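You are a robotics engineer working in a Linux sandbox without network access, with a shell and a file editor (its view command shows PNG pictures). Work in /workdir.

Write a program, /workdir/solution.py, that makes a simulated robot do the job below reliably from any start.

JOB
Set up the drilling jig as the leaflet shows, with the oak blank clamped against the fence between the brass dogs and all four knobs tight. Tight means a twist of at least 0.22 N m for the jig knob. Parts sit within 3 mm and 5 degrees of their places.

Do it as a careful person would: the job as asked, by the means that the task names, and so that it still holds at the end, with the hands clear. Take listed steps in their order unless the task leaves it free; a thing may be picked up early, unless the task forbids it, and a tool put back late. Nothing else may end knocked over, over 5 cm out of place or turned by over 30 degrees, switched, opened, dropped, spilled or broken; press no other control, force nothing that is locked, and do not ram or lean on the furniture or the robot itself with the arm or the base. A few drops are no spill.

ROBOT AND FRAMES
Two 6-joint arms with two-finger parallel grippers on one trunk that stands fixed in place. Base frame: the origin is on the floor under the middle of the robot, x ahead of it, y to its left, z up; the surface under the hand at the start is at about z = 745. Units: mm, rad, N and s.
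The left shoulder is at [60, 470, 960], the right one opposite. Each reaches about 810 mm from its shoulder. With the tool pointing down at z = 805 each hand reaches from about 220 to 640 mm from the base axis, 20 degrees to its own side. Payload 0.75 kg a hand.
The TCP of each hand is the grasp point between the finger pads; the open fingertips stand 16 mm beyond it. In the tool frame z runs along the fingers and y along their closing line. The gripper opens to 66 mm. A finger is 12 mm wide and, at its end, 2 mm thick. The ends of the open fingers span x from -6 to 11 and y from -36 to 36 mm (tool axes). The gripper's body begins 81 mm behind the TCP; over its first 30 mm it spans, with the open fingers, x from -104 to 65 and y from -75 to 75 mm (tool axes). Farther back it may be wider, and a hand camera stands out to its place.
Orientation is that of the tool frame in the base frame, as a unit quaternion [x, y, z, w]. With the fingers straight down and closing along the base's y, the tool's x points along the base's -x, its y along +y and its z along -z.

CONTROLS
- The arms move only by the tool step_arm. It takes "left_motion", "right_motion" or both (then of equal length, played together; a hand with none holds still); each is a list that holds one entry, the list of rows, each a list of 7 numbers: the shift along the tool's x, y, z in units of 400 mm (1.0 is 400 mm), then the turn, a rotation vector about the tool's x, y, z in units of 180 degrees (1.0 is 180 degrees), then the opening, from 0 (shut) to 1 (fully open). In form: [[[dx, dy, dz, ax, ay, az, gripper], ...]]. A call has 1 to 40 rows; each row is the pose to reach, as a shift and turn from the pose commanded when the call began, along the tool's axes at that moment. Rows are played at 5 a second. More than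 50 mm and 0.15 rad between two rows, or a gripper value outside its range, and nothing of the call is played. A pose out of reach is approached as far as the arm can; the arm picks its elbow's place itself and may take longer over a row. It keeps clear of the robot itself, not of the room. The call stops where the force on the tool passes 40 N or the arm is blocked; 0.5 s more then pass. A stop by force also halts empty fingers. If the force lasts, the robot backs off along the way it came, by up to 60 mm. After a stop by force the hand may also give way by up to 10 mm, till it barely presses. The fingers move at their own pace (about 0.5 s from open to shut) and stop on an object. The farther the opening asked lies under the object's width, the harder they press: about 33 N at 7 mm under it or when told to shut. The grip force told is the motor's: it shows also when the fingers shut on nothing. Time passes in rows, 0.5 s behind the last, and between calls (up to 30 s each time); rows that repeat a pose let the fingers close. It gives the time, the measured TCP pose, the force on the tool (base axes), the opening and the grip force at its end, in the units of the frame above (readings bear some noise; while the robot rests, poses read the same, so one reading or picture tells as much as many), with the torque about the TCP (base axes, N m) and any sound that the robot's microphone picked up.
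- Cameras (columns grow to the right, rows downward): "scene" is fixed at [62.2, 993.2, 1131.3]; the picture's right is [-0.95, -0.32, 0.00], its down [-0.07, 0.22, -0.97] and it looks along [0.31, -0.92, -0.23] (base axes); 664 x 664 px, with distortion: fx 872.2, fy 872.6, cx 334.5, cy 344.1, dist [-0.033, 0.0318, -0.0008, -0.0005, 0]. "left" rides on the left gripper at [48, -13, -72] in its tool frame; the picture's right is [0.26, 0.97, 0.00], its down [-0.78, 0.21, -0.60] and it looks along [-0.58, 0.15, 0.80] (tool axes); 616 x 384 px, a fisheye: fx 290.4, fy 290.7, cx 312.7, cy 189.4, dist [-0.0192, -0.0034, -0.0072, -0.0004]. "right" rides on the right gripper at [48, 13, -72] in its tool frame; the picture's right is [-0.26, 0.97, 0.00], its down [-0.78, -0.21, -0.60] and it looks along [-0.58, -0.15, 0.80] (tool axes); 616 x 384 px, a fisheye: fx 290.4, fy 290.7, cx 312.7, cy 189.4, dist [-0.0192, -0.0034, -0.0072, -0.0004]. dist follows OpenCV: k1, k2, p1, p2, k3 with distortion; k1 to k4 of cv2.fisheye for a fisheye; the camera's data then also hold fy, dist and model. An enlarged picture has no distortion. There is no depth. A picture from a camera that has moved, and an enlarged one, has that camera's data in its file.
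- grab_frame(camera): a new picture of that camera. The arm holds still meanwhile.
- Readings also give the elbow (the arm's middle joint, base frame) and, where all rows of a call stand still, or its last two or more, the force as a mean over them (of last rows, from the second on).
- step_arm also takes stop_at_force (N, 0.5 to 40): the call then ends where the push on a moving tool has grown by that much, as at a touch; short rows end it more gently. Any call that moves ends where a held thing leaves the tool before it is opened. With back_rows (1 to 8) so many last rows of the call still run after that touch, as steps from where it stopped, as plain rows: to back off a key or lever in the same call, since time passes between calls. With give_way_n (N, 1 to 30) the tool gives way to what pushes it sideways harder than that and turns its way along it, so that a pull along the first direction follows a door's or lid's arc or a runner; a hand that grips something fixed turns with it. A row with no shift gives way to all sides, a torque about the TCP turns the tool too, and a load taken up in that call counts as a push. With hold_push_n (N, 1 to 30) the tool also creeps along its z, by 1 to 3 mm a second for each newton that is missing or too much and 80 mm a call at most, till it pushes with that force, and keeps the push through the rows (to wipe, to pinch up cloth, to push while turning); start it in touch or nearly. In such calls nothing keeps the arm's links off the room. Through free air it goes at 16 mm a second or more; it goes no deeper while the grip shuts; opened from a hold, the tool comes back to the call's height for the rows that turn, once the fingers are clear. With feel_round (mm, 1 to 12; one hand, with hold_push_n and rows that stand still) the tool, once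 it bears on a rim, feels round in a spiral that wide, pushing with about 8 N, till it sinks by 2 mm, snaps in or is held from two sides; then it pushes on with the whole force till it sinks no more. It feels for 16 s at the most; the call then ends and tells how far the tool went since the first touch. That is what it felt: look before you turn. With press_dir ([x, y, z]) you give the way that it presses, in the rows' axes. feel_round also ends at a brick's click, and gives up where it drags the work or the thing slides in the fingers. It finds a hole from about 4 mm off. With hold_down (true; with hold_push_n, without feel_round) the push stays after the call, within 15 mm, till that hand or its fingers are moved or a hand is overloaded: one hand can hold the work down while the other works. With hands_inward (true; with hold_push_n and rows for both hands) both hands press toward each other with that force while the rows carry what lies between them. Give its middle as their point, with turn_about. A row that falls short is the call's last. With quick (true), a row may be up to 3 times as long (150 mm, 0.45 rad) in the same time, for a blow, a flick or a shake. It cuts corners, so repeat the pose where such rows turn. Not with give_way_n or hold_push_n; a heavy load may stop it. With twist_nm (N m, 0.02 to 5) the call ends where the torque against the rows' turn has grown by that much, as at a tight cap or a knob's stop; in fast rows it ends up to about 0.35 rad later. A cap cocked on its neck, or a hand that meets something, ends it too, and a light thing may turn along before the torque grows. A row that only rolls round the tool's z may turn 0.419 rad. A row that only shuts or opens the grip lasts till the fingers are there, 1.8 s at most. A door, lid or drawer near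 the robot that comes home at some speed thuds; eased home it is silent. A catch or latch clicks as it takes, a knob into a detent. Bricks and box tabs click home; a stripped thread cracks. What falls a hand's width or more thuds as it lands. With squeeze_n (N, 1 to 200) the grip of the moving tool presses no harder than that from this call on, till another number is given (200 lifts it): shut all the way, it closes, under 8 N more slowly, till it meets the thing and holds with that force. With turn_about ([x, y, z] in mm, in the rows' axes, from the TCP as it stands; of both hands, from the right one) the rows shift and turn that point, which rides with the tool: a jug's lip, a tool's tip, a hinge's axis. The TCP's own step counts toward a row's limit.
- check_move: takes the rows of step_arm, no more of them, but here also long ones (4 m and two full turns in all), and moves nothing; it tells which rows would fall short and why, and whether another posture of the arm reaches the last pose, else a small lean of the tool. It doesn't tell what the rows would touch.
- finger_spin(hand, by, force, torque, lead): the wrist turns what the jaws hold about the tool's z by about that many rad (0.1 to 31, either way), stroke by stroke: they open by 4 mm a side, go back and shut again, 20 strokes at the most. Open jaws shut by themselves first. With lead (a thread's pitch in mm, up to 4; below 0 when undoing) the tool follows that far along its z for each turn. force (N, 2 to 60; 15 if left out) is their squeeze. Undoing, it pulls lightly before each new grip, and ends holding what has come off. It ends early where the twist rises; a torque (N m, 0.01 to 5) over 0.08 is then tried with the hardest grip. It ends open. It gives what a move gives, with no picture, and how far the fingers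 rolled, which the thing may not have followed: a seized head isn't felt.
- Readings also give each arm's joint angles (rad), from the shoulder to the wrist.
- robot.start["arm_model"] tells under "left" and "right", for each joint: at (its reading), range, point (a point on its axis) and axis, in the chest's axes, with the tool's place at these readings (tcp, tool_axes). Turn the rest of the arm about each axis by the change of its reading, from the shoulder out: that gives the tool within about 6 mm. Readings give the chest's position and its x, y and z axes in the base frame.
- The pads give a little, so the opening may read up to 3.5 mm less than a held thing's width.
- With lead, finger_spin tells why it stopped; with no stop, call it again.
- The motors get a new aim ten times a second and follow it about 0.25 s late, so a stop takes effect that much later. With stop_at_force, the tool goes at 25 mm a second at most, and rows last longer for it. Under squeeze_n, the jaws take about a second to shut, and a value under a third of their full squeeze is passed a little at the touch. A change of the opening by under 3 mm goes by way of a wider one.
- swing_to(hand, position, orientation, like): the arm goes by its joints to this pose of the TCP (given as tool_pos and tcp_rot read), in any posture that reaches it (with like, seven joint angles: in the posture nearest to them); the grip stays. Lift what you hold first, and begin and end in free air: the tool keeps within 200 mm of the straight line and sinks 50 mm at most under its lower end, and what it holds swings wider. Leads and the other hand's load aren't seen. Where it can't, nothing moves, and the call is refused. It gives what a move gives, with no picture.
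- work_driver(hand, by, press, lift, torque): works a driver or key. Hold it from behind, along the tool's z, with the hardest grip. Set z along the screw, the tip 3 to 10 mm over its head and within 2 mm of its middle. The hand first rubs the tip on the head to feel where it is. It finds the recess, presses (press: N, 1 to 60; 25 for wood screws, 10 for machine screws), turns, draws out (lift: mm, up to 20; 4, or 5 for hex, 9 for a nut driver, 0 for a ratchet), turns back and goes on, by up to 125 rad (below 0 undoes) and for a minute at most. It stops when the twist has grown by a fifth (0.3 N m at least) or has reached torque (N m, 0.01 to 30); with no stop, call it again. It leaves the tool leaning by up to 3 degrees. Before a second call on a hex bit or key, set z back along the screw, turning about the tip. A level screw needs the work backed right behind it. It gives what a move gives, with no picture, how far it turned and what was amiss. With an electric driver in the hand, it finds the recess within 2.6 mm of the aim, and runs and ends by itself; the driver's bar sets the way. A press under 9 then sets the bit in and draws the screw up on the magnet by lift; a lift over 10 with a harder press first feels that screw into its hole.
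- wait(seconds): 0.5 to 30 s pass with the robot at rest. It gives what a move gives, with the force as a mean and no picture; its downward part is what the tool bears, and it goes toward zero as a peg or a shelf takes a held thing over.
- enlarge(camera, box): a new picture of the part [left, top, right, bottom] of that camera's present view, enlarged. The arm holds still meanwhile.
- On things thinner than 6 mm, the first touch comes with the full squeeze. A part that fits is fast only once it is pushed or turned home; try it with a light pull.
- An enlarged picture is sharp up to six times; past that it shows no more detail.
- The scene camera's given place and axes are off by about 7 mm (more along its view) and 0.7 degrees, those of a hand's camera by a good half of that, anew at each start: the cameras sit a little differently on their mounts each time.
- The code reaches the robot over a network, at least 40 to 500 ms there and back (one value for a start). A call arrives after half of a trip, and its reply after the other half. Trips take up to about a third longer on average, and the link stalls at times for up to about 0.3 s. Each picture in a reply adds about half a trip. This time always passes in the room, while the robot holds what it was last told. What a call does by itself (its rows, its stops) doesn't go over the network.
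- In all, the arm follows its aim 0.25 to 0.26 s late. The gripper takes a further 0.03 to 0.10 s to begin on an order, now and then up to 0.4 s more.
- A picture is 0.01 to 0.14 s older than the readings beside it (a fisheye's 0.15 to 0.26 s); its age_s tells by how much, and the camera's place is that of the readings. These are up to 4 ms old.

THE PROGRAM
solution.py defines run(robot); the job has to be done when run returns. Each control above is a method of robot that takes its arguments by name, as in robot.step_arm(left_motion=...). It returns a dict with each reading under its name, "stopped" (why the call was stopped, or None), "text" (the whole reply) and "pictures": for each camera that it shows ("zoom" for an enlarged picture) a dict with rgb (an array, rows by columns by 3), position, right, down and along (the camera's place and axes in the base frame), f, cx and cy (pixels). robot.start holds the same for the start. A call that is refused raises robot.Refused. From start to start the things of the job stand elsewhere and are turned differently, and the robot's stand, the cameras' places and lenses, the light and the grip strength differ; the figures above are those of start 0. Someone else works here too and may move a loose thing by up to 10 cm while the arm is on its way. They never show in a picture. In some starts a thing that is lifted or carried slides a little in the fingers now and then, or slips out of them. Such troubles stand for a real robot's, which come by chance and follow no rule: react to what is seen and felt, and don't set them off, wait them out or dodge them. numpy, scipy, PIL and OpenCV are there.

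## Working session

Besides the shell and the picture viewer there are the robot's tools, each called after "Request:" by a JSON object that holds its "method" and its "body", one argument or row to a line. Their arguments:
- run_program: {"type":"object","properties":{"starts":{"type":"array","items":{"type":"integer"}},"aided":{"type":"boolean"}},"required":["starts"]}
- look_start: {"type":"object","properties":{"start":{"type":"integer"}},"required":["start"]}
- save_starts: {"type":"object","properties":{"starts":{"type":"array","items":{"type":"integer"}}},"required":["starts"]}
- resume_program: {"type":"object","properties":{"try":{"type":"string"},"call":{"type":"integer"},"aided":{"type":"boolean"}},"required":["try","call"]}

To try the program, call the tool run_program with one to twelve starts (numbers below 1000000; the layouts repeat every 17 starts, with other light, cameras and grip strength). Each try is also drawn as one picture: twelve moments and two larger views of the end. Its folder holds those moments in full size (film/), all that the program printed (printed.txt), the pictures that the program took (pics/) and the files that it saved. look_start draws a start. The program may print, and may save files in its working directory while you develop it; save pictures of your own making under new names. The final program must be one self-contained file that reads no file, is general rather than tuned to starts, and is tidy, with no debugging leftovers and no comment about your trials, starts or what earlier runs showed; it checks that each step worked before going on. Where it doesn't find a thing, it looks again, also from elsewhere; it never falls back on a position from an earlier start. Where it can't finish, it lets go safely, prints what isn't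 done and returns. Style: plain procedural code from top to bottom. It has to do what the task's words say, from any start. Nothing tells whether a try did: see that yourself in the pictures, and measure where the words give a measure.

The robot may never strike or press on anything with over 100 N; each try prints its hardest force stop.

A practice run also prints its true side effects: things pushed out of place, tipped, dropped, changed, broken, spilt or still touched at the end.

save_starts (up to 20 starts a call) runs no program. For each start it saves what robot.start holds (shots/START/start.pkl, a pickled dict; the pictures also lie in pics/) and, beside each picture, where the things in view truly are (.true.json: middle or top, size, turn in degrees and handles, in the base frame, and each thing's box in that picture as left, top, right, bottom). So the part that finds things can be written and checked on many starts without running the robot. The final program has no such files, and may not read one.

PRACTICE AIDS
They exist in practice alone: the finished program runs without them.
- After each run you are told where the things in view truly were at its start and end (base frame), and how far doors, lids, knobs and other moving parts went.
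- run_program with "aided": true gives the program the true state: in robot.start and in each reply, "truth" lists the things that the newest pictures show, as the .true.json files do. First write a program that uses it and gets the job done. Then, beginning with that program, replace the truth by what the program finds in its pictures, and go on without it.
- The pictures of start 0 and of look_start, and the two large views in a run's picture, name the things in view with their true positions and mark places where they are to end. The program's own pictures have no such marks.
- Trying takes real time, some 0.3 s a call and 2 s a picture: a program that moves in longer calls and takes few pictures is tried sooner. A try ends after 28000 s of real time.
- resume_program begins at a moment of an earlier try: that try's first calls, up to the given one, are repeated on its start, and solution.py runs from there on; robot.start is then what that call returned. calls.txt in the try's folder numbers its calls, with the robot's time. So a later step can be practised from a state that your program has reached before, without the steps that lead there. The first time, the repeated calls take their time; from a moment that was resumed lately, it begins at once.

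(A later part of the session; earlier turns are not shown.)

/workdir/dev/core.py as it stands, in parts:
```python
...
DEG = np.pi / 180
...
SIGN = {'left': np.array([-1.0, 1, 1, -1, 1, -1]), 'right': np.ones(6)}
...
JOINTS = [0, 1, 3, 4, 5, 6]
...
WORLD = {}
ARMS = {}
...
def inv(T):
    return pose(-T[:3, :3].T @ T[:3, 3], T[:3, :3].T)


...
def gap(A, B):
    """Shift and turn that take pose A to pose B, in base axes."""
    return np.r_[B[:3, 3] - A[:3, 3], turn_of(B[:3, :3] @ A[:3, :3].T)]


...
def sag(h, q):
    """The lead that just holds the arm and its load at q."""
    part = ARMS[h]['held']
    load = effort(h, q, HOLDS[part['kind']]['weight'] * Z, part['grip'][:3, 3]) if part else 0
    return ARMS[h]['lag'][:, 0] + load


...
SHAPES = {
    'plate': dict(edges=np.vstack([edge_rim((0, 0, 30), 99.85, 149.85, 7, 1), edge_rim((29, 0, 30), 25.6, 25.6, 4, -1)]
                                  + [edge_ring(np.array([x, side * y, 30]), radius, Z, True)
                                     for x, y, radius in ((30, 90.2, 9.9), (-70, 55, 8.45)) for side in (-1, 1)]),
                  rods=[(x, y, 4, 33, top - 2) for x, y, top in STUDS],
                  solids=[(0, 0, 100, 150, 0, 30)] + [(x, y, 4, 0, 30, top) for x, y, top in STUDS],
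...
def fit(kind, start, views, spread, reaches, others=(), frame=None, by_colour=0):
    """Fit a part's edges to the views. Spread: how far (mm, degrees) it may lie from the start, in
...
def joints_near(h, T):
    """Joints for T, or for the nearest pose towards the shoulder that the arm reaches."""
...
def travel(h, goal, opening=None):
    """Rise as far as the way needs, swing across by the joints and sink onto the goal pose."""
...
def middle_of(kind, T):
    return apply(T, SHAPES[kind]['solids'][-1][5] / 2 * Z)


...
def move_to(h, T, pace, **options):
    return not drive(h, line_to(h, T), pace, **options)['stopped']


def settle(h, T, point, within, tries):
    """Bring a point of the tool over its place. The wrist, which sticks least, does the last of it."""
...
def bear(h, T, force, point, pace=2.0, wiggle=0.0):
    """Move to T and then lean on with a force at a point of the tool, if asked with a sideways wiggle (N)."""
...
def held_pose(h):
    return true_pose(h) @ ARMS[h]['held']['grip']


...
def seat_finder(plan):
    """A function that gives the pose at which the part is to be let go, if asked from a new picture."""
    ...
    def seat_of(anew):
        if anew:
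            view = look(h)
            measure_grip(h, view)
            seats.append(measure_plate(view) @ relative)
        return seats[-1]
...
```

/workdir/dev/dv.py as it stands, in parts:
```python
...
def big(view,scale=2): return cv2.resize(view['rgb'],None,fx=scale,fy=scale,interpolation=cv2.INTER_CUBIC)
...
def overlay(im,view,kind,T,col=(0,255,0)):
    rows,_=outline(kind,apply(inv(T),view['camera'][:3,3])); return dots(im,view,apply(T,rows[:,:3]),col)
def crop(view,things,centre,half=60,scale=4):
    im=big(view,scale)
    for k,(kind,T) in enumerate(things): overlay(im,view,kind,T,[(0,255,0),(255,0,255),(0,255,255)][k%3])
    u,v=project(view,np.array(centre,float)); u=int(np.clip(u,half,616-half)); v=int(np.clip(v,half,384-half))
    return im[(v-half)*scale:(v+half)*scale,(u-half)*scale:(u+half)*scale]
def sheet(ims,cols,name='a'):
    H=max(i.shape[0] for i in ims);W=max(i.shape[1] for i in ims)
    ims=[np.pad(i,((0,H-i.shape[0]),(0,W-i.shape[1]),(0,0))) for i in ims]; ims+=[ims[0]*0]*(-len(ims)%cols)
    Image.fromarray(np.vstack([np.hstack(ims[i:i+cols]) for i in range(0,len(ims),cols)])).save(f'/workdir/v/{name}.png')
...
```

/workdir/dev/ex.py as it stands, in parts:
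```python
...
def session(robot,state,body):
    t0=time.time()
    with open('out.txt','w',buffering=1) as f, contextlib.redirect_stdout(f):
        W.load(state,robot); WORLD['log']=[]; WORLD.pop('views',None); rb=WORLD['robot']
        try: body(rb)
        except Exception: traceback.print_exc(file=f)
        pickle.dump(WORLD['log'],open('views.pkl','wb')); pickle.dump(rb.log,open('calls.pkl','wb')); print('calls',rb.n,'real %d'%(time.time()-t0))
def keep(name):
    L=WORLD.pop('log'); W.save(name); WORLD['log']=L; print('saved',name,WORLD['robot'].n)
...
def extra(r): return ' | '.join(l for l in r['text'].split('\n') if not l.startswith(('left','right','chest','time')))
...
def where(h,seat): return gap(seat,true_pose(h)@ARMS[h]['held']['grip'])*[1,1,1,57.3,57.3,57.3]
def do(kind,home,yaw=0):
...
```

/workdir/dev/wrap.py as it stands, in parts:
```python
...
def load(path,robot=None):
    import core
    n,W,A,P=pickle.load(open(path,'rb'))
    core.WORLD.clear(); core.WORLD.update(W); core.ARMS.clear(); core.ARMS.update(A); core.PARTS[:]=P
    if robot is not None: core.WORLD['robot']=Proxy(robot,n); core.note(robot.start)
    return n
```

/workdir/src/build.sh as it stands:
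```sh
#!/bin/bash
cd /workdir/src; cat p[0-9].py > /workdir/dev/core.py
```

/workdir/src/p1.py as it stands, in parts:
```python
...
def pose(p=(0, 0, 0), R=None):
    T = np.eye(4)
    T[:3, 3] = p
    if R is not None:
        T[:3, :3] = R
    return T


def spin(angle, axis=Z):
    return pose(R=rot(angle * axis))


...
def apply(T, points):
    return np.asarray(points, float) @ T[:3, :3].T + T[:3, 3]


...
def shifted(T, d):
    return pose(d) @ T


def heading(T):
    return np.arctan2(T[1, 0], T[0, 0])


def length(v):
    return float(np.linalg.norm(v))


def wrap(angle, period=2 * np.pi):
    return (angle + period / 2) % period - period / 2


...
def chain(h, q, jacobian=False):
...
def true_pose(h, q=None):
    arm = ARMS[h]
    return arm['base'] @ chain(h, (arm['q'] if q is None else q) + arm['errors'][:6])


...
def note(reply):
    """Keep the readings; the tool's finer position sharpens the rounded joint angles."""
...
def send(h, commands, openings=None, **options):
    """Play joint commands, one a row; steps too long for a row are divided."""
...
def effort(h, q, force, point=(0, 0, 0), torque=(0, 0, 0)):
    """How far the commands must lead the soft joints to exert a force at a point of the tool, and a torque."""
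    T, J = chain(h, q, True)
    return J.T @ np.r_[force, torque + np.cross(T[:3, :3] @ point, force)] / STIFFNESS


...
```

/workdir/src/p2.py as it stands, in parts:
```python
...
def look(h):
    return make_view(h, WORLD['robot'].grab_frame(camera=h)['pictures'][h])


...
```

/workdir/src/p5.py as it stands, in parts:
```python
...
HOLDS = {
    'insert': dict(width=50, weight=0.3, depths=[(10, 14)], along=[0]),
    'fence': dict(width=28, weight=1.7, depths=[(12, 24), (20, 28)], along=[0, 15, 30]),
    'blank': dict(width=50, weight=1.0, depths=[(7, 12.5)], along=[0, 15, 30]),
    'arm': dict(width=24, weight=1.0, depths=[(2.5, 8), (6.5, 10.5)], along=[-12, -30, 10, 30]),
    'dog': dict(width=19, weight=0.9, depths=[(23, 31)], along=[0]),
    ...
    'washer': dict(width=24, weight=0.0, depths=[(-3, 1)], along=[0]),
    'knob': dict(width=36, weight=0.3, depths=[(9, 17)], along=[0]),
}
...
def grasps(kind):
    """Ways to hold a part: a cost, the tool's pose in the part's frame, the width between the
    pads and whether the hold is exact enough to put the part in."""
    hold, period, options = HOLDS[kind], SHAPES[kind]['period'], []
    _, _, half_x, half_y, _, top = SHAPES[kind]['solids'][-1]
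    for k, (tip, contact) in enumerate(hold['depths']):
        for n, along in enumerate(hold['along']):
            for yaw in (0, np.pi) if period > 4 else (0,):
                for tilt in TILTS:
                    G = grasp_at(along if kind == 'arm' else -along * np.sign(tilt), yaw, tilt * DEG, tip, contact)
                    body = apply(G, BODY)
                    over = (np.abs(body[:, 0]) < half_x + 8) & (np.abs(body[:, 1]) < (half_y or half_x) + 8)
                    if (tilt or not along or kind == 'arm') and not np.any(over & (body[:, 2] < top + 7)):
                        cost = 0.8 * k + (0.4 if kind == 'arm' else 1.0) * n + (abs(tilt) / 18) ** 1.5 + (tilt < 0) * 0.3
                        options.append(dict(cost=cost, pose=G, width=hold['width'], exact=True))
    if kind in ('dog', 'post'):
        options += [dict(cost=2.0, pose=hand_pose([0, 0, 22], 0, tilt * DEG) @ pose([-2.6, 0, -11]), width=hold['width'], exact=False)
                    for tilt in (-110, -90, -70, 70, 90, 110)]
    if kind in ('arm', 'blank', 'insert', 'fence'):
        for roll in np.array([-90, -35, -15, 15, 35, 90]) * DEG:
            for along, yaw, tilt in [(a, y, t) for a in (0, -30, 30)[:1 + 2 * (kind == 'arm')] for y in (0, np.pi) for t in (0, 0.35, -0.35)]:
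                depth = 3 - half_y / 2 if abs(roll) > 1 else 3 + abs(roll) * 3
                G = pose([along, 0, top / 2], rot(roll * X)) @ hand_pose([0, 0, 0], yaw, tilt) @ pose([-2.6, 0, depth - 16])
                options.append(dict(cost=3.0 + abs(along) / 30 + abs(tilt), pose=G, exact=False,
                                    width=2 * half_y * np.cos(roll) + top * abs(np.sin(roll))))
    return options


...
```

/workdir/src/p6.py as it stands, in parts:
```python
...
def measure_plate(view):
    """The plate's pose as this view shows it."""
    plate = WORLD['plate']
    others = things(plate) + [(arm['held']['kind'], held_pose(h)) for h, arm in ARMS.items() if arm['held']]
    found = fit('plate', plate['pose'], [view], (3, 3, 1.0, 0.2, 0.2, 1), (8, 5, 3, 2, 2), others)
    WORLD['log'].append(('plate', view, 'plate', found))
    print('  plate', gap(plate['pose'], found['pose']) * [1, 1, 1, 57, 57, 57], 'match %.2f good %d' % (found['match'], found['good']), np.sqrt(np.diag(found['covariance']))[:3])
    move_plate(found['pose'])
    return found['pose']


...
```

```bash
cd /workdir; cat > solution.py <<'E'
import sys; sys.path.insert(0,'/workdir/dev')
from ex import *
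np.set_printoptions(precision=2)
def body(rb):
    plan=do('knob',(70,-120,68)); h=plan['hand']; part=plan['part']; seat_of=seat_finder(plan)
    travel(h,shifted(plan['target']@inv(part['grip']),22*Z)); seat=seat_of(True); foot=part['grip'][:3,3]
    T=seat@inv(part['grip']); move_to(h,shifted(T,9*Z),6.); move_to(h,shifted(T,3*Z),2.); settle(h,shifted(T,3*Z),foot,.4,3)
    print('hover',where(h,seat),ARMS[h]['q']); keep('hover')
    r=bear(h,shifted(T,-2*Z),-2*Z,foot); print('landed',where(h,seat),extra(r))
    def turn(a,F,pace=.14):
        K=held_pose(h); n=int(abs(a)/pace)+1; Q=[joints_near(h,K@spin(-a*(k+1)/n)@inv(part['grip'])) for k in range(n)]
        way=np.sign(Q[-1]-Q[-2])*(np.abs(Q[-1]-Q[-2])>.002)
        C=[q+sag(h,q)+way*ARMS[h]['lag'][:,1]+effort(h,q,-F*Z,foot) for q in Q]
        r=send(h,C+C[-1:]); print('turn',a,where(h,seat),r[h+'_torque'],r[h+'_ft_force'],'lag6 %.3f'%(C[-1]-ARMS[h]['q'])[5],extra(r))
    s=-1 if ARMS[h]['q'][5]>0 else 1
    turn(-1.0,3); turn(1.0,3); turn(1.0,3); turn(.8,3)
    r=bear(h,shifted(true_pose(h),2*Z),2*Z,foot); print('pull',where(h,seat),extra(r))
    bear(h,shifted(true_pose(h),-.5*Z),0*Z,foot); keep('started')
    for k in range(6):
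        r=note(rb.finger_spin(hand=h,by=12.5,force=12,lead=1.25,torque=.07)); print('spin',where(h,seat),r['time_s'],extra(r))
        v=look(h); f=fit('knob',pose(apply(seat,[0,0,0])*[1,1,0]+held_pose(h)[2,3]*Z,held_pose(h)[:3,:3]),[v],(1,1,3,1,1,30),(10,7,4,3,2,2)); WORLD['log'].append(('spin',v,'knob',f)); print('  seen',gap(seat,f['pose'])*[1,1,1,57,57,57],f['match'])
        if 'twist' in extra(r) or 'tight' in extra(r): break
def run(robot): session(robot,'/workdir/runs/015_start0/washers.pkl',body)
E
```

```text
(no output)
```

Request:
{"method": "resume_program", "body": {
  "try": "015_start0",
  "call": 151
}}

```text
start 0: the program ran to its end; ended at 341 s after 41 calls; force stops 0; side effects: dt knob0 is still touched; dt knob2 is still touched; picture: runs/016_start0/film.png
truly, at the start (base frame, mm): drilling jig plate middle [470.0, -170.0, 796.0], turned -90.0 degrees; square insert middle [450.0, 50.0, 765.0], turned -90.0 degrees; cherry fence middle [320.0, -170.0, 774.0], turned -90.0 degrees; oak blank middle [535.0, -450.0, 765.0], turned -90.0 degrees; brass dog middle [535.0, 40.0, 776.0], turned -90.0 degrees; blue heel post middle [388.0, 193.0, 778.0], turned 73.0 degrees; red clamp arm middle [410.0, -458.0, 763.0], turned 90.0 degrees; brass dog middle [535.0, 100.0, 776.0], turned -90.0 degrees; blue heel post middle [528.0, 165.0, 778.0], turned 71.0 degrees; red clamp arm middle [367.0, -590.0, 752.0], turned -90.0 degrees; wide washer middle [358.0, 40.0, 765.0], turned -90.0 degrees; wide washer middle [358.0, -380.0, 765.0], turned -90.0 degrees; wide washer middle [302.0, 40.0, 765.0], turned -90.0 degrees; wide washer middle [302.0, -380.0, 765.0], turned -90.0 degrees; jig knob middle [315.0, 110.0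, 767.0], turned -90.0 degrees; jig knob middle [315.0, -450.0, 767.0], turned -90.0 degrees
truly, at the end (base frame, mm): drilling jig plate middle [470.0, -170.0, 796.0], turned -90.0 degrees; cherry fence middle [540.0, -170.0, 804.0], turned -90.0 degrees; oak blank middle [535.0, -450.0, 765.0], turned -90.0 degrees; brass dog middle [535.0, 40.0, 776.0], turned -90.0 degrees; blue heel post middle [388.0, 193.0, 778.0], turned 73.0 degrees; red clamp arm middle [410.0, -458.0, 763.0], turned 90.0 degrees; brass dog middle [535.0, 100.0, 776.0], turned -90.0 degrees; blue heel post middle [528.0, 165.0, 778.0], turned 71.0 degrees; red clamp arm middle [367.0, -590.0, 752.0], turned -90.0 degrees; wide washer middle [541.0, -33.0, 823.0], turned -44.0 degrees; wide washer middle [302.0, 40.0, 765.0], turned -90.0 degrees; wide washer middle [302.0, -380.0, 765.0], turned -90.0 degrees; jig knob middle [288.0, -439.0, 983.0], turned -140.0 degrees; jig knob middle [312.0, -454.0, 767.0], turned -90.0 degrees; jig knob middle [330.0, 190.0, 799.0], turned -173.0 degrees; jig knob middle [350.0, -522.0, 767.0], turned 83.0 degrees
```

```bash
cd /workdir; cat runs/016_start0/out.txt
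```

```text
== knob [  70. -120.   68.] cost 0.1 False call 151
pick knob right tilt 0 [ 0.25 -0.15 -0.27] match 0.84 seen 0.96 fill 0.62
  miss [1.74 0.82 0.37] width 39.7
PICK FAILED
== knob [  70. -120.   68.] cost 0.1 False call 161
pick knob right tilt 0 [ 0.27 -0.2  -0.43] match 0.86 seen 1.00 fill 0.31
  miss [4.02 0.72 0.97] width 39.8
PICK FAILED
== knob [  70. -120.   68.] cost 1.2 False call 171
pick knob right tilt 15 [-0.56  0.02  0.18] match 0.94 seen 1.00 fill 0.86
  miss [-0.39 -4.39 -4.61] width 39.6
PICK FAILED
== knob [  70. -120.   68.] cost 2.1 True call 181
pick knob left tilt 0 [ 0.36 -0.18 -0.82] match 0.92 seen 0.95 fill 0.82
  miss [ 0.77  0.49 -0.72] width 39.8
PICK FAILED
Traceback (most recent call last):
  File "/workdir/dev/ex.py", line 9, in session
    try: body(rb)
         ~~~~^^^^
  File "solution.py", line 5, in body
    plan=do('knob',(70,-120,68)); h=plan['hand']; part=plan['part']; seat_of=seat_finder(plan)
                                    ~~~~^^^^^^^^
TypeError: 'NoneType' object is not subscriptable
calls 192 real 50
```

```bash
cd /workdir/src; python - <<'E'
s=open('p5.py').read()
s=s.replace("'knob': dict(width=36,","'knob': dict(width=41,")
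s=s.replace("for yaw in (0, np.pi) if period > 4 else (0,):","for yaw in {'arm': (0, np.pi), 'knob': np.arange(4) * np.pi / 12}.get(kind, (0,)):")
s=s.replace("hold, period, options = HOLDS[kind], SHAPES[kind]['period'], []","hold, options = HOLDS[kind], []")
open('p5.py','w').write(s)
s=open('p6.py').read()
s=s.replace("(3, 3, 1.0, 0.2, 0.2, 1)","(1.3, 1.3, 0.8, 0.2, 0.2, 0.5)")
open('p6.py','w').write(s)
E
./build.sh
```

```text
(no output)
```

Request:
{"method": "resume_program", "body": {
  "try": "015_start0",
  "call": 151
}}

```text
start 0: the program ran to its end; ended at 337 s after 44 calls; force stops 0; side effects: none; picture: runs/017_start0/film.png
truly, at the start (base frame, mm): drilling jig plate middle [470.0, -170.0, 796.0], turned -90.0 degrees; square insert middle [450.0, 50.0, 765.0], turned -90.0 degrees; cherry fence middle [320.0, -170.0, 774.0], turned -90.0 degrees; oak blank middle [535.0, -450.0, 765.0], turned -90.0 degrees; brass dog middle [535.0, 40.0, 776.0], turned -90.0 degrees; blue heel post middle [388.0, 193.0, 778.0], turned 73.0 degrees; red clamp arm middle [410.0, -458.0, 763.0], turned 90.0 degrees; brass dog middle [535.0, 100.0, 776.0], turned -90.0 degrees; blue heel post middle [528.0, 165.0, 778.0], turned 71.0 degrees; red clamp arm middle [367.0, -590.0, 752.0], turned -90.0 degrees; wide washer middle [358.0, 40.0, 765.0], turned -90.0 degrees; wide washer middle [358.0, -380.0, 765.0], turned -90.0 degrees; wide washer middle [302.0, 40.0, 765.0], turned -90.0 degrees; wide washer middle [302.0, -380.0, 765.0], turned -90.0 degrees; jig knob middle [315.0, 110.0, 767.0], turned -90.0 degrees; jig knob middle [315.0, -450.0, 767.0], turned -90.0 degrees
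truly, at the end (base frame, mm): drilling jig plate middle [469.0, -171.0, 796.0], turned -91.0 degrees; square insert middle [498.0, -174.0, 786.0], turned -91.0 degrees; cherry fence middle [539.0, -173.0, 804.0], turned -91.0 degrees; oak blank middle [535.0, -450.0, 765.0], turned -90.0 degrees; brass dog middle [535.0, 40.0, 776.0], turned -90.0 degrees; blue heel post middle [388.0, 193.0, 778.0], turned 73.0 degrees; red clamp arm middle [410.0, -458.0, 763.0], turned 90.0 degrees; brass dog middle [535.0, 100.0, 776.0], turned -90.0 degrees; blue heel post middle [528.0, 165.0, 778.0], turned 71.0 degrees; red clamp arm middle [367.0, -590.0, 752.0], turned -90.0 degrees; wide washer middle [542.0, -35.0, 823.0], turned -45.0 degrees; wide washer middle [302.0, 40.0, 765.0], turned -90.0 degrees; wide washer middle [302.0, -380.0, 765.0], turned -90.0 degrees; jig knob middle [315.0, 110.0, 767.0], turned -90.0 degrees; jig knob middle [316.0, -452.0, 767.0], turned -99.0 degrees; jig knob middle [330.0, 192.0, 767.0], turned -173.0 degrees
```

```bash
cd /workdir; cat runs/017_start0/out.txt
```

```text
== knob [  70. -120.   68.] cost 0.1 False call 151
pick knob right tilt 0 [ 0.06 -0.42 -0.04] match 0.92 seen 0.95 fill 0.77
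  miss [ 2.05  0.91 -1.74] width 35.8
PICK FAILED
== knob [  70. -120.   68.] cost 0.1 False call 161
pick knob right tilt 0 [ 0.24 -0.01 -0.08] match 0.88 seen 1.00 fill 0.62
  miss [0.58 1.85 0.1 ] width 38.2
  grip [ 0.01 -0.53  0.05  0.5  -0.15  1.33] match 0.97 seen 0.86 [0.26 0.19 0.26 0.5  0.42 0.32]
  plate [ 0.06  0.06 -0.02  0.   -0.03  0.22] match 0.88 good 89 [0.13 0.1  0.19]
hover [-0.14  0.29  1.88  0.19  0.02  0.03] [0.34 0.69 1.19 0.04 1.3  0.07]
saved hover 176
landed [-1.53 -0.24 -0.42  0.15  0.06  0.04] 
turn -1.0 [ -5.33 -16.32  -5.91   0.11   1.49  55.87] [0.12, 0.16, -0.41] [-0.8, -3.3, 10.5] lag6 -0.030 
turn 1.0 [-21.82  -6.95  -6.34  -0.28   3.93  -0.22] [0.3, -0.16, 0.13] [-22.6, -4.2, 16.8] lag6 -0.002 
turn 1.0 [-22.02  12.66  -6.12  -0.1    3.03 -55.68] [0.17, -0.13, 0.35] [6.3, 6.6, 6.4] lag6 -0.001 
# 181 STOPPED stopped in row 7 (right hand): the held thing left the tool; the commanded pose is now the measured one
turn 0.8 [-27.56  23.31 -11.93  -0.92   3.8  -94.82] [-0.02, 0.05, -0.05] [-4.1, -1.3, 0.1] lag6 0.093 stopped in row 7 (right hand): the held thing left the tool; the commanded pose is now the measured one
pull [-20.7   39.8   18.85   4.14   3.38 -87.21] 
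saved started 183
# 184 STOPPED the jaws are shut, and hold nothing
spin [-23.15  51.33  21.7    6.06   3.99 -79.96] 323.2 fingers rolled: 0.0 | strokes: 0 | stopped: the jaws are shut, and hold nothing
  seen [  0.     0.    21.57   6.01   4.1  -79.53] 0.0
# 186 STOPPED the jaws are shut, and hold nothing
spin [-23.35  51.43  22.02   6.08   3.99 -79.94] 325.8 fingers rolled: 0.0 | strokes: 0 | stopped: the jaws are shut, and hold nothing
  seen [  0.     0.    21.87   6.03   4.09 -79.5 ] 0.0
# 188 STOPPED the jaws are shut, and hold nothing
spin [-23.44  51.83  22.31   6.11   3.99 -79.91] 328.4 fingers rolled: 0.0 | strokes: 0 | stopped: the jaws are shut, and hold nothing
  seen [  0.     0.    22.27   6.01   4.09 -79.5 ] 0.0
# 190 STOPPED the jaws are shut, and hold nothing
spin [-23.56  51.82  22.63   6.16   3.97 -79.91] 331.0 fingers rolled: 0.0 | strokes: 0 | stopped: the jaws are shut, and hold nothing
  seen [  0.     0.    22.57   6.04   4.08 -79.48] 0.0
# 192 STOPPED the jaws are shut, and hold nothing
spin [-23.55  51.73  22.82   6.16   3.96 -79.9 ] 333.7 fingers rolled: 0.0 | strokes: 0 | stopped: the jaws are shut, and hold nothing
  seen [  0.     0.    22.87   6.08   4.07 -79.45] 0.0
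# 194 STOPPED the jaws are shut, and hold nothing
spin [-23.56  51.84  23.05   6.19   3.93 -79.89] 336.3 fingers rolled: 0.0 | strokes: 0 | stopped: the jaws are shut, and hold nothing
  seen [  0.     0.    23.17   6.1    4.06 -79.44] 0.0
calls 195 real 59
```

```bash
cd /workdir/dev; cat > show.py <<'E'
from dv import *
import sys
run=sys.argv[1]; L=pickle.load(open(f'../runs/{run}/views.pkl','rb'))
if len(sys.argv)<3: print(' '.join(f'{i}:{t}-{k[:3]}' for i,(t,v,k,f) in enumerate(L))); sys.exit()
ims=[]; full='full' in sys.argv
for a in sys.argv[2:]:
    if a=='full': continue
    t,v,k,f=L[int(a)]
    im=overlay(big(v,1.25 if full else 1),v,k,f['pose']) if full or k=='plate' else crop(v,[(k,f['pose'])],middle_of(k,f['pose']),96,2)
    im=np.ascontiguousarray(im); cv2.putText(im,f'{a} {t} {k}',(4,14),0,.5,(255,255,0),1); ims.append(im)
sheet(ims,2 if full else 4 if max(i.shape[1] for i in ims)<400 else 2)
E
python show.py 017_start0; python show.py 017_start0 0 1 2 3
```

```text
0:pick-kno 1:pick-kno 2:grip-kno 3:plate-pla 4:spin-kno 5:spin-kno 6:spin-kno 7:spin-kno 8:spin-kno 9:spin-kno
```

View /workdir/v/a.png

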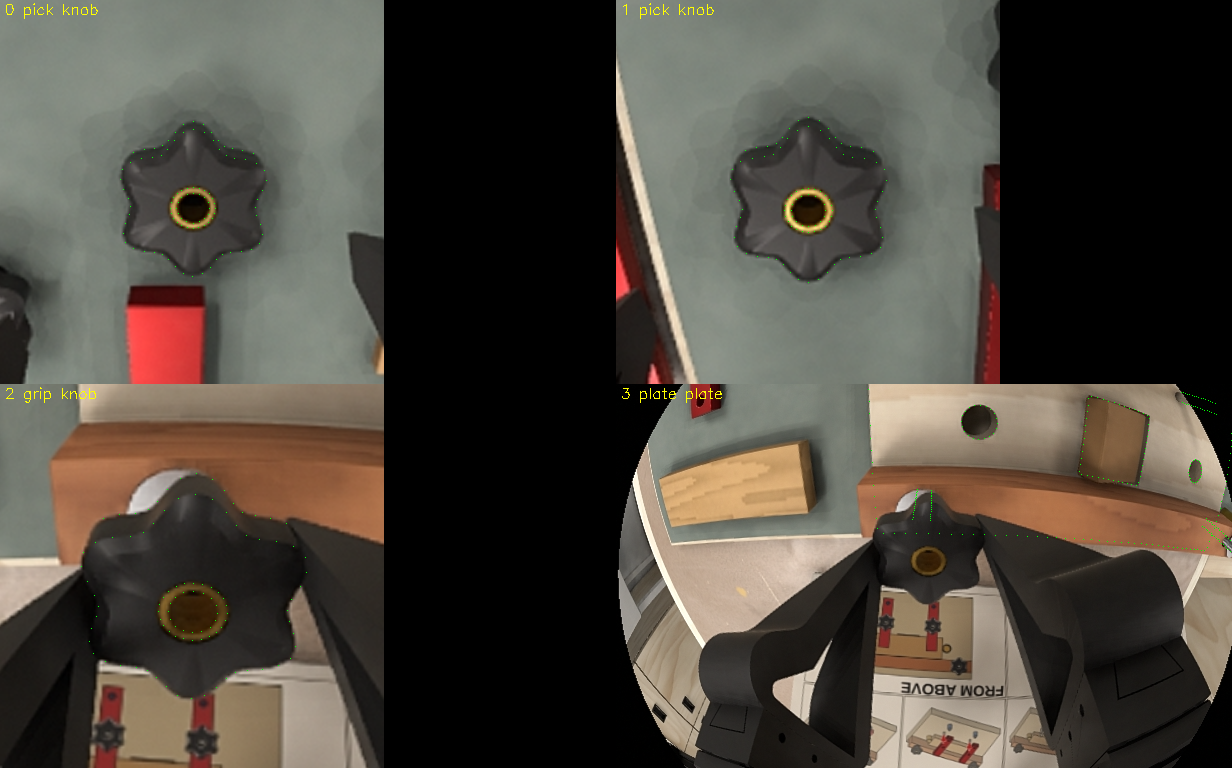

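```bash
cd /workdir/dev; python - <<'E'
from dv import *
for run in ('016_start0','017_start0'):
    L=pickle.load(open(f'../runs/{run}/views.pkl','rb'))
    for t,v,k,f in L[:4]:
        if k=='knob': G=inv(v['tool'])@f['pose']; print(run,t,G[:3,3],'phase %.1f'%(wrap(heading(G),np.pi/3)/DEG))
    C=pickle.load(open(f'../runs/{run}/calls.pkl','rb'))
    print([(c['n'],c['r'].get('right_gripper_width'),c['r'].get('right_finger_force')) for c in C[:22] if c['name']=='step_arm'])
E
python show.py 016_start0 0 1 2 3
```

```text
016_start0 pick [ 2.81  2.77 85.68] phase -0.4
016_start0 pick [-2.31 -0.03 73.72] phase 0.1
016_start0 pick [10.21 -2.75 47.2 ] phase -0.0
016_start0 pick [ 2.78 -2.08 71.91] phase -0.6
[(152, 66.1, 0.1), (154, 50.0, 0.1), (155, 50.0, 0.0), (156, 50.0, 0.1), (157, 50.0, 0.1), (158, 50.0, 0.0), (159, 50.0, 0.0), (160, 39.7, 32.9), (161, 39.7, 33.1), (162, 65.9, 0.0), (164, 49.5, 0.0), (165, 49.5, 0.1), (166, 49.5, 0.0), (167, 49.5, 0.1), (168, 49.5, 0.2), (169, 49.5, 0.2), (170, 39.8, 32.8), (171, 39.8, 32.8), (172, 65.4, 0.0)]
017_start0 pick [ 1.72  3.32 85.6 ] phase 14.9
017_start0 pick [-0.7  -0.87 73.53] phase 14.9
017_start0 grip [ 1.25 -0.26 25.06] phase 16.1
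[(152, 66.1, 0.0), (154, 55.0, 0.1), (155, 55.0, 0.0), (156, 55.0, 0.2), (157, 55.0, 0.1), (158, 55.0, 0.0), (159, 55.0, 0.0), (160, 35.8, 33.0), (161, 35.8, 32.7), (162, 65.5, 0.1), (164, 54.5, 0.0), (165, 54.5, 0.0), (166, 54.5, 0.0), (167, 54.5, 0.1), (168, 54.5, 0.0), (169, 54.5, 0.1), (170, 38.2, 33.3), (171, 38.2, 32.9), (172, 38.2, 33.3)]
```

View /workdir/v/a.png

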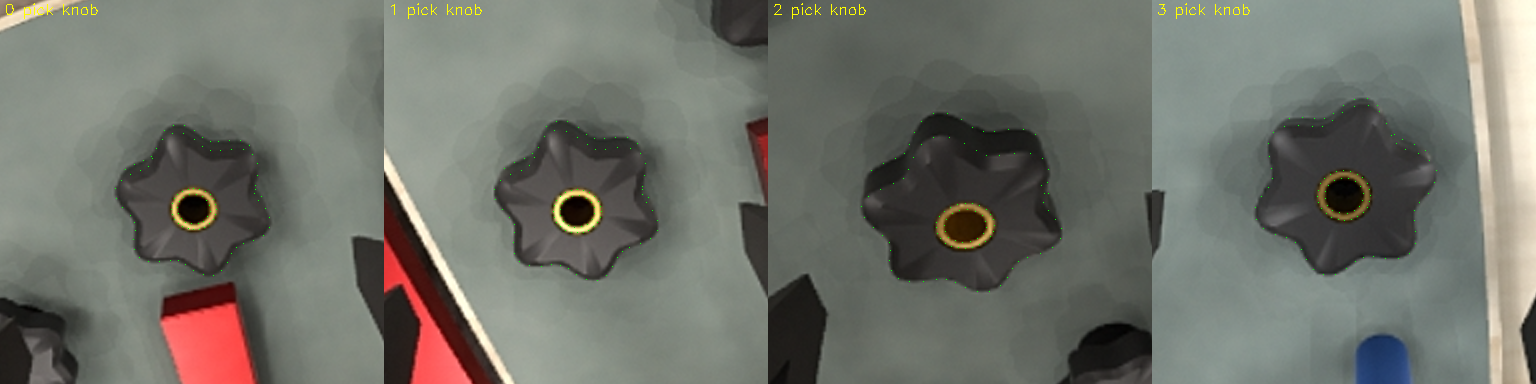

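```bash
cd /workdir/src; python - <<'E'
s=open('p5.py').read()
s=s.replace("for yaw in {'arm': (0, np.pi), 'knob': np.arange(4) * np.pi / 12}.get(kind, (0,)):","for yaw in (0, np.pi) if kind == 'arm' else (0,):")
open('p5.py','w').write(s)
E
./build.sh; cd ..; cat > solution.py <<'E'
import sys; sys.path.insert(0,'/workdir/dev')
from ex import *
np.set_printoptions(precision=2)
def body(rb):
    do('fence',(70,0,30),90); do('washer',(70,-120,66))
    plan=do('knob',(70,-120,68)); h=plan['hand']; part=plan['part']; seat_of=seat_finder(plan)
    travel(h,shifted(plan['target']@inv(part['grip']),22*Z)); seat=seat_of(True); foot=part['grip'][:3,3]
    def dab(off,F=2):
        T=shifted(seat@inv(part['grip']),[*off,0]); move_to(h,shifted(T,8*Z),5.,free=False); move_to(h,shifted(T,3*Z),2.); settle(h,shifted(T,3*Z),foot,.3,4)
        a=where(h,seat); r=bear(h,shifted(T,-2*Z),-F*Z,foot); b=where(h,seat); r=bear(h,shifted(true_pose(h),-1*Z),-3*Z,foot); c=where(h,seat)
        print('dab',off,'hover',a[:3],'landed',b[:3],'more',c[:3],extra(r)); return c
    R=[dab(o) for o in ([3.5,0],[0,0],[1.2,0],[-1.2,0],[0,1.2],[0,-1.2])]
    best=min(R,key=lambda c:c[2]); top=R[0][2]
    for k in range(5):
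        c=dab(best[:2] if best[2]<top-.7 else [0,0])
        if c[2]<top-.7 or (best[2]>=top-.7 and length(c[:2])<.6): break
    def turn(a,F,pace=.14):
        K=held_pose(h); n=int(abs(a)/pace)+1; Q=[joints_near(h,K@spin(-a*(k+1)/n)@inv(part['grip'])) for k in range(n)]
        way=np.sign(Q[-1]-Q[-2])*(np.abs(Q[-1]-Q[-2])>.002)
        C=[q+sag(h,q)+way*ARMS[h]['lag'][:,1]+effort(h,q,-F*Z,foot) for q in Q]
        r=send(h,C+C[-1:]); print('turn',a,where(h,seat),r[h+'_torque'],r[h+'_ft_force'],'lag6 %.3f'%(C[-1]-ARMS[h]['q'])[5],extra(r))
        return length(where(h,seat)[:2])<3.5
    for a in (.3,.3,.5,.8):
        if not turn(a,2): return
    r=bear(h,shifted(true_pose(h),2*Z),2*Z,foot); print('pull',where(h,seat),extra(r))
    if where(h,seat)[2]>3: return
    bear(h,shifted(true_pose(h),-.5*Z),0*Z,foot)
    for k in range(7):
        r=note(rb.finger_spin(hand=h,by=12.5,force=12,lead=1.25,torque=.07)); print('spin',where(h,seat),r['time_s'],extra(r))
        v=look(h); f=fit('knob',pose(apply(seat,[0,0,0])*[1,1,0]+held_pose(h)[2,3]*Z,held_pose(h)[:3,:3]),[v],(1,1,3,1,1,30),(10,7,4,3,2,2)); WORLD['log'].append(('spin',v,'knob',f)); print('  seen',gap(seat,f['pose'])*[1,1,1,57,57,57],f['match'])
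        if r['stopped']: break
def run(robot): session(robot,'/workdir/dev/det0.pkl',body)
E
```

```text
(no output)
```

Request:
{"method": "resume_program", "body": {
  "try": "012_start0",
  "call": 55
}}

```text
start 0: the program ran to its end; ended at 303 s after 123 calls; force stops 0; side effects: dt knob1 is still touched; picture: runs/018_start0/film.png
truly, at the start (base frame, mm): drilling jig plate middle [470.0, -170.0, 796.0], turned -90.0 degrees; square insert middle [450.0, 50.0, 765.0], turned -90.0 degrees; cherry fence middle [320.0, -170.0, 774.0], turned -90.0 degrees; oak blank middle [535.0, -450.0, 765.0], turned -90.0 degrees; brass dog middle [535.0, 40.0, 776.0], turned -90.0 degrees; blue heel post middle [388.0, 193.0, 778.0], turned 73.0 degrees; red clamp arm middle [410.0, -458.0, 763.0], turned 90.0 degrees; brass dog middle [535.0, 100.0, 776.0], turned -90.0 degrees; blue heel post middle [528.0, 165.0, 778.0], turned 71.0 degrees; red clamp arm middle [367.0, -590.0, 752.0], turned -90.0 degrees; wide washer middle [358.0, 40.0, 765.0], turned -90.0 degrees; wide washer middle [358.0, -380.0, 765.0], turned -90.0 degrees; wide washer middle [302.0, 40.0, 765.0], turned -90.0 degrees; wide washer middle [302.0, -380.0, 765.0], turned -90.0 degrees; jig knob middle [315.0, 110.0, 767.0], turned -90.0 degrees; jig knob middle [315.0, -450.0, 767.0], turned -90.0 degrees
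truly, at the end (base frame, mm): drilling jig plate middle [468.0, -171.0, 796.0], turned -91.0 degrees; square insert middle [450.0, 50.0, 765.0], turned -90.0 degrees; cherry fence middle [537.0, -173.0, 804.0], turned -91.0 degrees; oak blank middle [535.0, -450.0, 765.0], turned -90.0 degrees; brass dog middle [535.0, 40.0, 776.0], turned -90.0 degrees; blue heel post middle [388.0, 193.0, 778.0], turned 73.0 degrees; red clamp arm middle [410.0, -458.0, 763.0], turned 90.0 degrees; brass dog middle [535.0, 100.0, 776.0], turned -90.0 degrees; blue heel post middle [528.0, 165.0, 778.0], turned 71.0 degrees; red clamp arm middle [367.0, -590.0, 752.0], turned -90.0 degrees; wide washer middle [358.0, 40.0, 765.0], turned -90.0 degrees; wide washer middle [537.0, -292.0, 823.0], turned -91.0 degrees; wide washer middle [302.0, 40.0, 765.0], turned -90.0 degrees; wide washer middle [302.0, -380.0, 765.0], turned -90.0 degrees; jig knob middle [315.0, 110.0, 767.0], turned -90.0 degrees; jig knob middle [544.0, -294.0, 846.0], turned -153.0 degrees
```

```bash
cd /workdir; cat runs/018_start0/out.txt
```

```text
== fence [70.  0. 30.] cost 0.3 False call 55
pick fence right tilt 0 [-0.13  0.16 -0.22] match 0.99 seen 0.65 fill 1.00
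  miss [-0.56 -0.55 -0.12] width 27.4
  grip [-0.18 -0.28 -0.72 -0.39  0.05  0.1 ] match 1.00 seen 0.59 [1.03 0.47 0.28 0.75 0.15 0.04]
  plate [ 0.08 -0.24  0.36  0.04 -0.1   0.01] match 1.00 good 122 [0.16 0.15 0.33]
  tap 0 aim [0. 0. 0.] hover [-0.37  0.45  1.35  0.37  0.19  0.2 ] landed [-0.38 -0.81 -8.04  0.02 -0.03 -0.13]
  sink [ 0.29 -0.73  0.21  0.18 -0.09  0.07]
  plate [-0.43 -0.05  0.11  0.06  0.01 -0.16] match 0.98 good 155 [0.05 0.07 0.1 ]
  home [-0.19 -0.09  0.85 -0.51 -1.16 -0.1 ] match 0.99 seen 0.62
== washer [  70. -120.   66.] cost 1.1 False call 77
pick washer right tilt 0 [ 0.27  0.41 -0.75] match 0.95 seen 1.00 fill 0.99
  miss [-0.48  0.09  0.08] width 22.1
  grip [-0.68 -0.78 -0.61  0.71 -0.49 -0.  ] match 0.90 seen 0.54 [0.59 0.16 0.97 1.16 1.39 1.49]
  plate [ 0.22 -0.48  0.21  0.04 -0.04  0.09] match 0.98 good 95 [0.13 0.11 0.18]
  tap 0 aim [0. 0. 0.] hover [-0.36  0.23  4.48 -0.03  0.22 -0.31] landed [ 0.01  0.21 -9.25 -0.15  0.44  0.31]
  sink [ 0.23  0.28 -0.71 -0.05  0.14 -0.32]
  plate [-0.04  0.34  0.    0.1   0.07  0.04] match 0.98 good 123 [0.12 0.1  0.19]
  home [ 0.17  0.76  0.12 -0.8   1.42  0.  ] match 0.93 seen 0.82
== knob [  70. -120.   68.] cost 0.1 False call 96
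pick knob right tilt 0 [ 0.29 -0.23 -0.29] match 0.86 seen 0.96 fill 0.68
  miss [-0.23 -0.35 -0.94] width 39.9
  grip [-0.73 -0.76 -0.57  0.25 -0.17  0.15] match 0.94 seen 0.92 [0.22 0.18 0.22 0.47 0.39 0.31]
  plate [ 1.23  0.39  0.6   0.04 -0.05 -0.47] match 0.91 good 64 [0.15 0.11 0.25]
dab [3.5, 0] hover [2.62 0.42 2.54] landed [ 3.88  0.24 -1.16] more [ 4.32  0.16 -1.25] 
dab [0, 0] hover [ 0.09 -0.86  1.63] landed [ 0.12 -0.27 -4.75] more [ 0.38 -0.29 -4.81] 
dab [1.2, 0] hover [ 1.13 -0.02  2.86] landed [ 0.43 -0.53 -1.14] more [ 0.47 -0.52 -1.11] 
dab [-1.2, 0] hover [-1.54 -0.38  1.73] landed [-0.88 -0.48 -1.1 ] more [-0.82 -0.47 -1.09] 
dab [0, 1.2] hover [-0.53  1.9   2.52] landed [ 1.03  1.2  -1.21] more [ 1.21  1.1  -1.18] 
dab [0, -1.2] hover [-0.08 -1.7   4.05] landed [ 1.37 -1.06 -1.08] more [ 1.44 -1.02 -1.2 ] 
dab [ 0.38 -0.29] hover [0.32 0.22 3.98] landed [ 1.07 -1.21 -1.33] more [ 1.58 -0.86 -1.62] 
dab [ 0.38 -0.29] hover [0.45 0.18 2.6 ] landed [ 0.93 -1.13 -1.5 ] more [ 1.26 -1.11 -1.6 ] 
dab [ 0.38 -0.29] hover [0.74 0.14 3.54] landed [ 0.23 -0.38 -1.93] more [ 0.45 -0.47 -2.02] 
turn 0.3 [  1.15  -1.34  -2.09  -0.14  -0.2  -16.92] [-0.04, 0.04, 0.09] [0.3, -0.5, 8.9] lag6 0.009 
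turn 0.3 [  2.81  -2.02  -1.81  -0.16  -0.6  -34.11] [-0.06, 0.12, 0.08] [2.9, 0.1, 9.4] lag6 0.006 
turn 0.5 [  4.51  -4.01  -1.84  -0.01  -0.86 -62.95] [-0.05, 0.07, 0.07] [4.1, 1.3, 11.1] lag6 0.007 
calls 178 real 185
```

```bash
cd /workdir/dev; cat > calls.py <<'E'
from dv import *
import sys
from scipy.spatial.transform import Rotation as Ro
np.set_printoptions(precision=1)
C=pickle.load(open(f'../runs/{sys.argv[1]}/calls.pkl','rb')); a,b=int(sys.argv[2]),int(sys.argv[3])
for i,c in enumerate(C):
    if a<=c['n']<=b and 'time_s' in c['r']:
        h='left' if 'left_motion' in c['kw'] or c['kw'].get('hand')=='left' else 'right'; r=c['r']
        cmd=C[i+1]['before'][h] if i+1<len(C) else np.zeros(6); q=np.array(r[h+'_joint angles'])[JOINTS]*SIGN[h]
        print(c['n'],h[0],c['rows'],'%.1f'%r['time_s'],np.array(r[h+'_tool_pos']),'F',np.array(r[h+'_ft_force']),'lag',np.round((cmd-q)*1000).astype(int),'w',r[h+'_gripper_width'],r['stopped'] or '',r.get('sound',''))
E
python calls.py 018_start0 104 140; python show.py 018_start0
```

```text
104 r 4 189.6 [ 319.  -451.3  813.8] F [-1.2 -0.2 -2.7] lag [ -1 -23 -12   1   2   2] w 39.9  
105 r 12 192.8 [ 541.  -293.4  883.6] F [-6.  -2.5 -0.9] lag [  1 -10 -15  -1  -3   5] w 39.9  
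107 r 5 195.0 [ 544.2 -292.9  870. ] F [0.3 0.4 1.1] lag [ -6 -11  -6   1  -2  -4] w 39.9  
108 r 4 196.5 [ 544.  -293.   865.1] F [-1.9 -0.3  1.4] lag [ -4 -10  -8  -1  -2  -3] w 39.9  
109 r 4 198.1 [ 545.  -292.6  865. ] F [-1.3 -0.7 -0.4] lag [  0 -20 -11  -6  -3  -3] w 39.9  
110 r 3 199.4 [ 545.1 -292.7  865. ] F [-0.6  0.4 -0.6] lag [  0 -20 -12  -6  -3  -2] w 39.9  
111 r 3 200.8 [ 544.8 -292.8  865.1] F [-1.8 -0.3 -0.6] lag [  0 -19 -10  -5  -3  -3] w 39.9  
112 r 3 202.1 [ 545.  -292.8  865.2] F [-4.1 -1.7 -0.4] lag [  0 -19 -10  -5  -5  -3] w 39.9  
113 r 7 204.3 [ 546.2 -293.   861.5] F [ 1.1  0.8 14.1] lag [-4 10  6 -4 -4  0] w 39.9  
114 r 5 206.0 [ 546.6 -293.1  861.4] F [ 0.9 -0.1 17.8] lag [ 1 21  9 -2 -3  3] w 39.9  
115 r 4 207.6 [ 542.7 -294.4  867.4] F [ 7.8  1.1 -1.7] lag [  7 -38   4  -3  -4  12] w 39.9  
116 r 3 208.9 [ 543.8 -293.9  866.8] F [5.3 1.8 0.2] lag [  7 -33   9  -3 -12  12] w 39.9  
117 r 3 210.2 [ 541.2 -293.   867.6] F [-4.2 -1.7  0. ] lag [  0 -18  -7   0  -5  -2] w 39.9  
118 r 4 211.8 [ 542.3 -294.   863. ] F [ 6.7  2.2 -0.8] lag [  5 -33  -1  -3  -1   8] w 39.9  
119 r 3 213.1 [ 541.9 -294.   863.2] F [ 2.6  1.  -2. ] lag [  5 -33 -16  -3   1   3] w 39.9  
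120 r 3 214.5 [ 542.5 -294.   864.3] F [-1.4 -0.2 -1.3] lag [  5 -33 -12  -3  -4   3] w 39.9  
121 r 6 216.4 [ 542.4 -293.5  857.9] F [-1.8 -0.9  8.5] lag [ 3  7  4 -4  5  3] w 39.9  
122 r 5 218.2 [ 542.5 -293.6  857.8] F [-1.2 -0.7 18.9] lag [-1 26  8 -3  3  3] w 39.9  
123 r 4 219.7 [ 541.2 -294.1  865.7] F [ 1.3  0.4 -3.5] lag [ -1 -32 -22  -1   4   2] w 39.9  
124 r 3 221.1 [ 543.7 -293.   865.6] F [-4.9 -2.2 -0.6] lag [ -1 -11 -13   1   0  -2] w 39.9  
125 r 2 222.2 [ 543.4 -293.2  865.5] F [-2.4 -0.8 -0.1] lag [  0 -20  -6  -3   1   4] w 39.9  
126 r 7 224.3 [ 542.7 -293.7  861.5] F [-2.   0.3 14. ] lag [-1 14  5  1 -4 -3] w 39.9  
127 r 5 226.1 [ 542.7 -293.7  861.5] F [-1.4 -0.9 17.9] lag [-1 23 14 -3 -4  3] w 39.9  
128 r 3 227.4 [ 539.9 -294.3  864. ] F [ 0.  -0.1 -2.6] lag [  4 -43 -10   2  -3   8] w 39.9  
129 r 4 229.0 [ 539.2 -294.7  859.4] F [ 7.6  1.8 -1.7] lag [  4 -35  -9   2   3   3] w 39.9  
130 r 5 230.7 [ 539.9 -294.1  863.9] F [-0.1 -0.2 -2.5] lag [  4 -36 -12   2  -5   3] w 39.9  
131 r 4 232.3 [ 541.1 -293.4  864.3] F [ 0.1 -0.6 -0.2] lag [  0 -22  -7   4  -5  -3] w 39.9  
132 r 2 233.4 [ 541.  -293.4  864.3] F [ 2.2  0.7 -0.6] lag [ -1 -23  -8   3  -4  -2] w 39.9  
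133 r 2 234.6 [ 540.8 -293.5  864.4] F [-0.4 -0.1 -1.3] lag [ -1 -23  -8   2  -4   3] w 39.9  
134 r 6 236.7 [ 541.3 -293.7  861.5] F [ 3.  -0.1 14.1] lag [-1 13  3  2  0 -2] w 39.9  
135 r 5 238.4 [ 541.3 -293.7  861.5] F [ 2.3  0.5 17.4] lag [ 0 23 11 -2 -4  3] w 39.9  
136 r 3 239.8 [ 541.2 -293.3  869. ] F [ 0.7 -0.2 -2.9] lag [  6 -36 -15   1  -5   7] w 39.9  
137 r 3 241.1 [ 540.7 -293.4  864. ] F [2.8 0.5 1.8] lag [  6  -6 -16   1   5  -1] w 39.9  
138 r 4 242.7 [ 541.3 -291.8  863.7] F [ 1.9  1.3 -0.8] lag [ -1 -23 -10  -3  -5   0] w 39.9  
139 r 3 244.1 [ 541.2 -293.3  865.2] F [-6.5 -2.4  0.1] lag [  4 -10 -20  -1   2   7] w 39.9  
140 r 4 245.6 [ 541.8 -291.5  865.2] F [ 4.   1.  -0.8] lag [ -1 -23 -10  -4  -2  -4] w 39.9  
0:pick-fen 1:grip-fen 2:plate-pla 3:plate-pla 4:home-fen 5:pick-was 6:grip-was 7:plate-pla 8:plate-pla 9:home-was 10:pick-kno 11:grip-kno 12:plate-pla
```

```bash
cd /workdir/dev; cat > t21.py <<'E'
from dv import *
import wrap as W
W.load('det0.pkl')
rows=[]
for run in sys.argv[1:] if False else ('015_start0','018_start0'):
    C=pickle.load(open(f'../runs/{run}/calls.pkl','rb'))
    for i,c in enumerate(C[:-1]):
        if c['name']!='step_arm' or c['r']['stopped']: continue
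        h='left' if 'left_motion' in c['kw'] else 'right'; r=c['r']
        if h!='right': continue
        q=np.array(r[h+'_joint angles'])[JOINTS]*SIGN[h]; T,J=chain(h,q,True)
        tau=J.T@np.r_[r[h+'_ft_force'],np.array(r[h+'_torque'])*1000]/1000
        rows.append(np.r_[(C[i+1]['before'][h]-q)*1000,tau,q,r[h+'_ft_force'][2]])
R=np.array(rows); ims=[]
for j in range(6):
    im=np.full((400,500,3),255,np.uint8); x,y=R[:,j],-R[:,6+j]
    sx,sy=max(abs(x).max(),1),abs(y).max()
    cv2.line(im,(250,0),(250,400),(200,200,200)); cv2.line(im,(0,200),(500,200),(200,200,200))
    for a,b,f in zip(x,y,R[:,-1]): cv2.circle(im,(int(250+a/sx*240),int(200-b/sy*190)),2,(255,0,0) if f>6 else (0,0,255),-1)
    cv2.putText(im,'j%d x%.0f mrad y%.2f Nm'%(j+1,sx,sy),(5,20),0,.6,(0,0,0)); ims.append(im)
sheet(ims,3)
E
python t21.py
```

```text
(no output)
```

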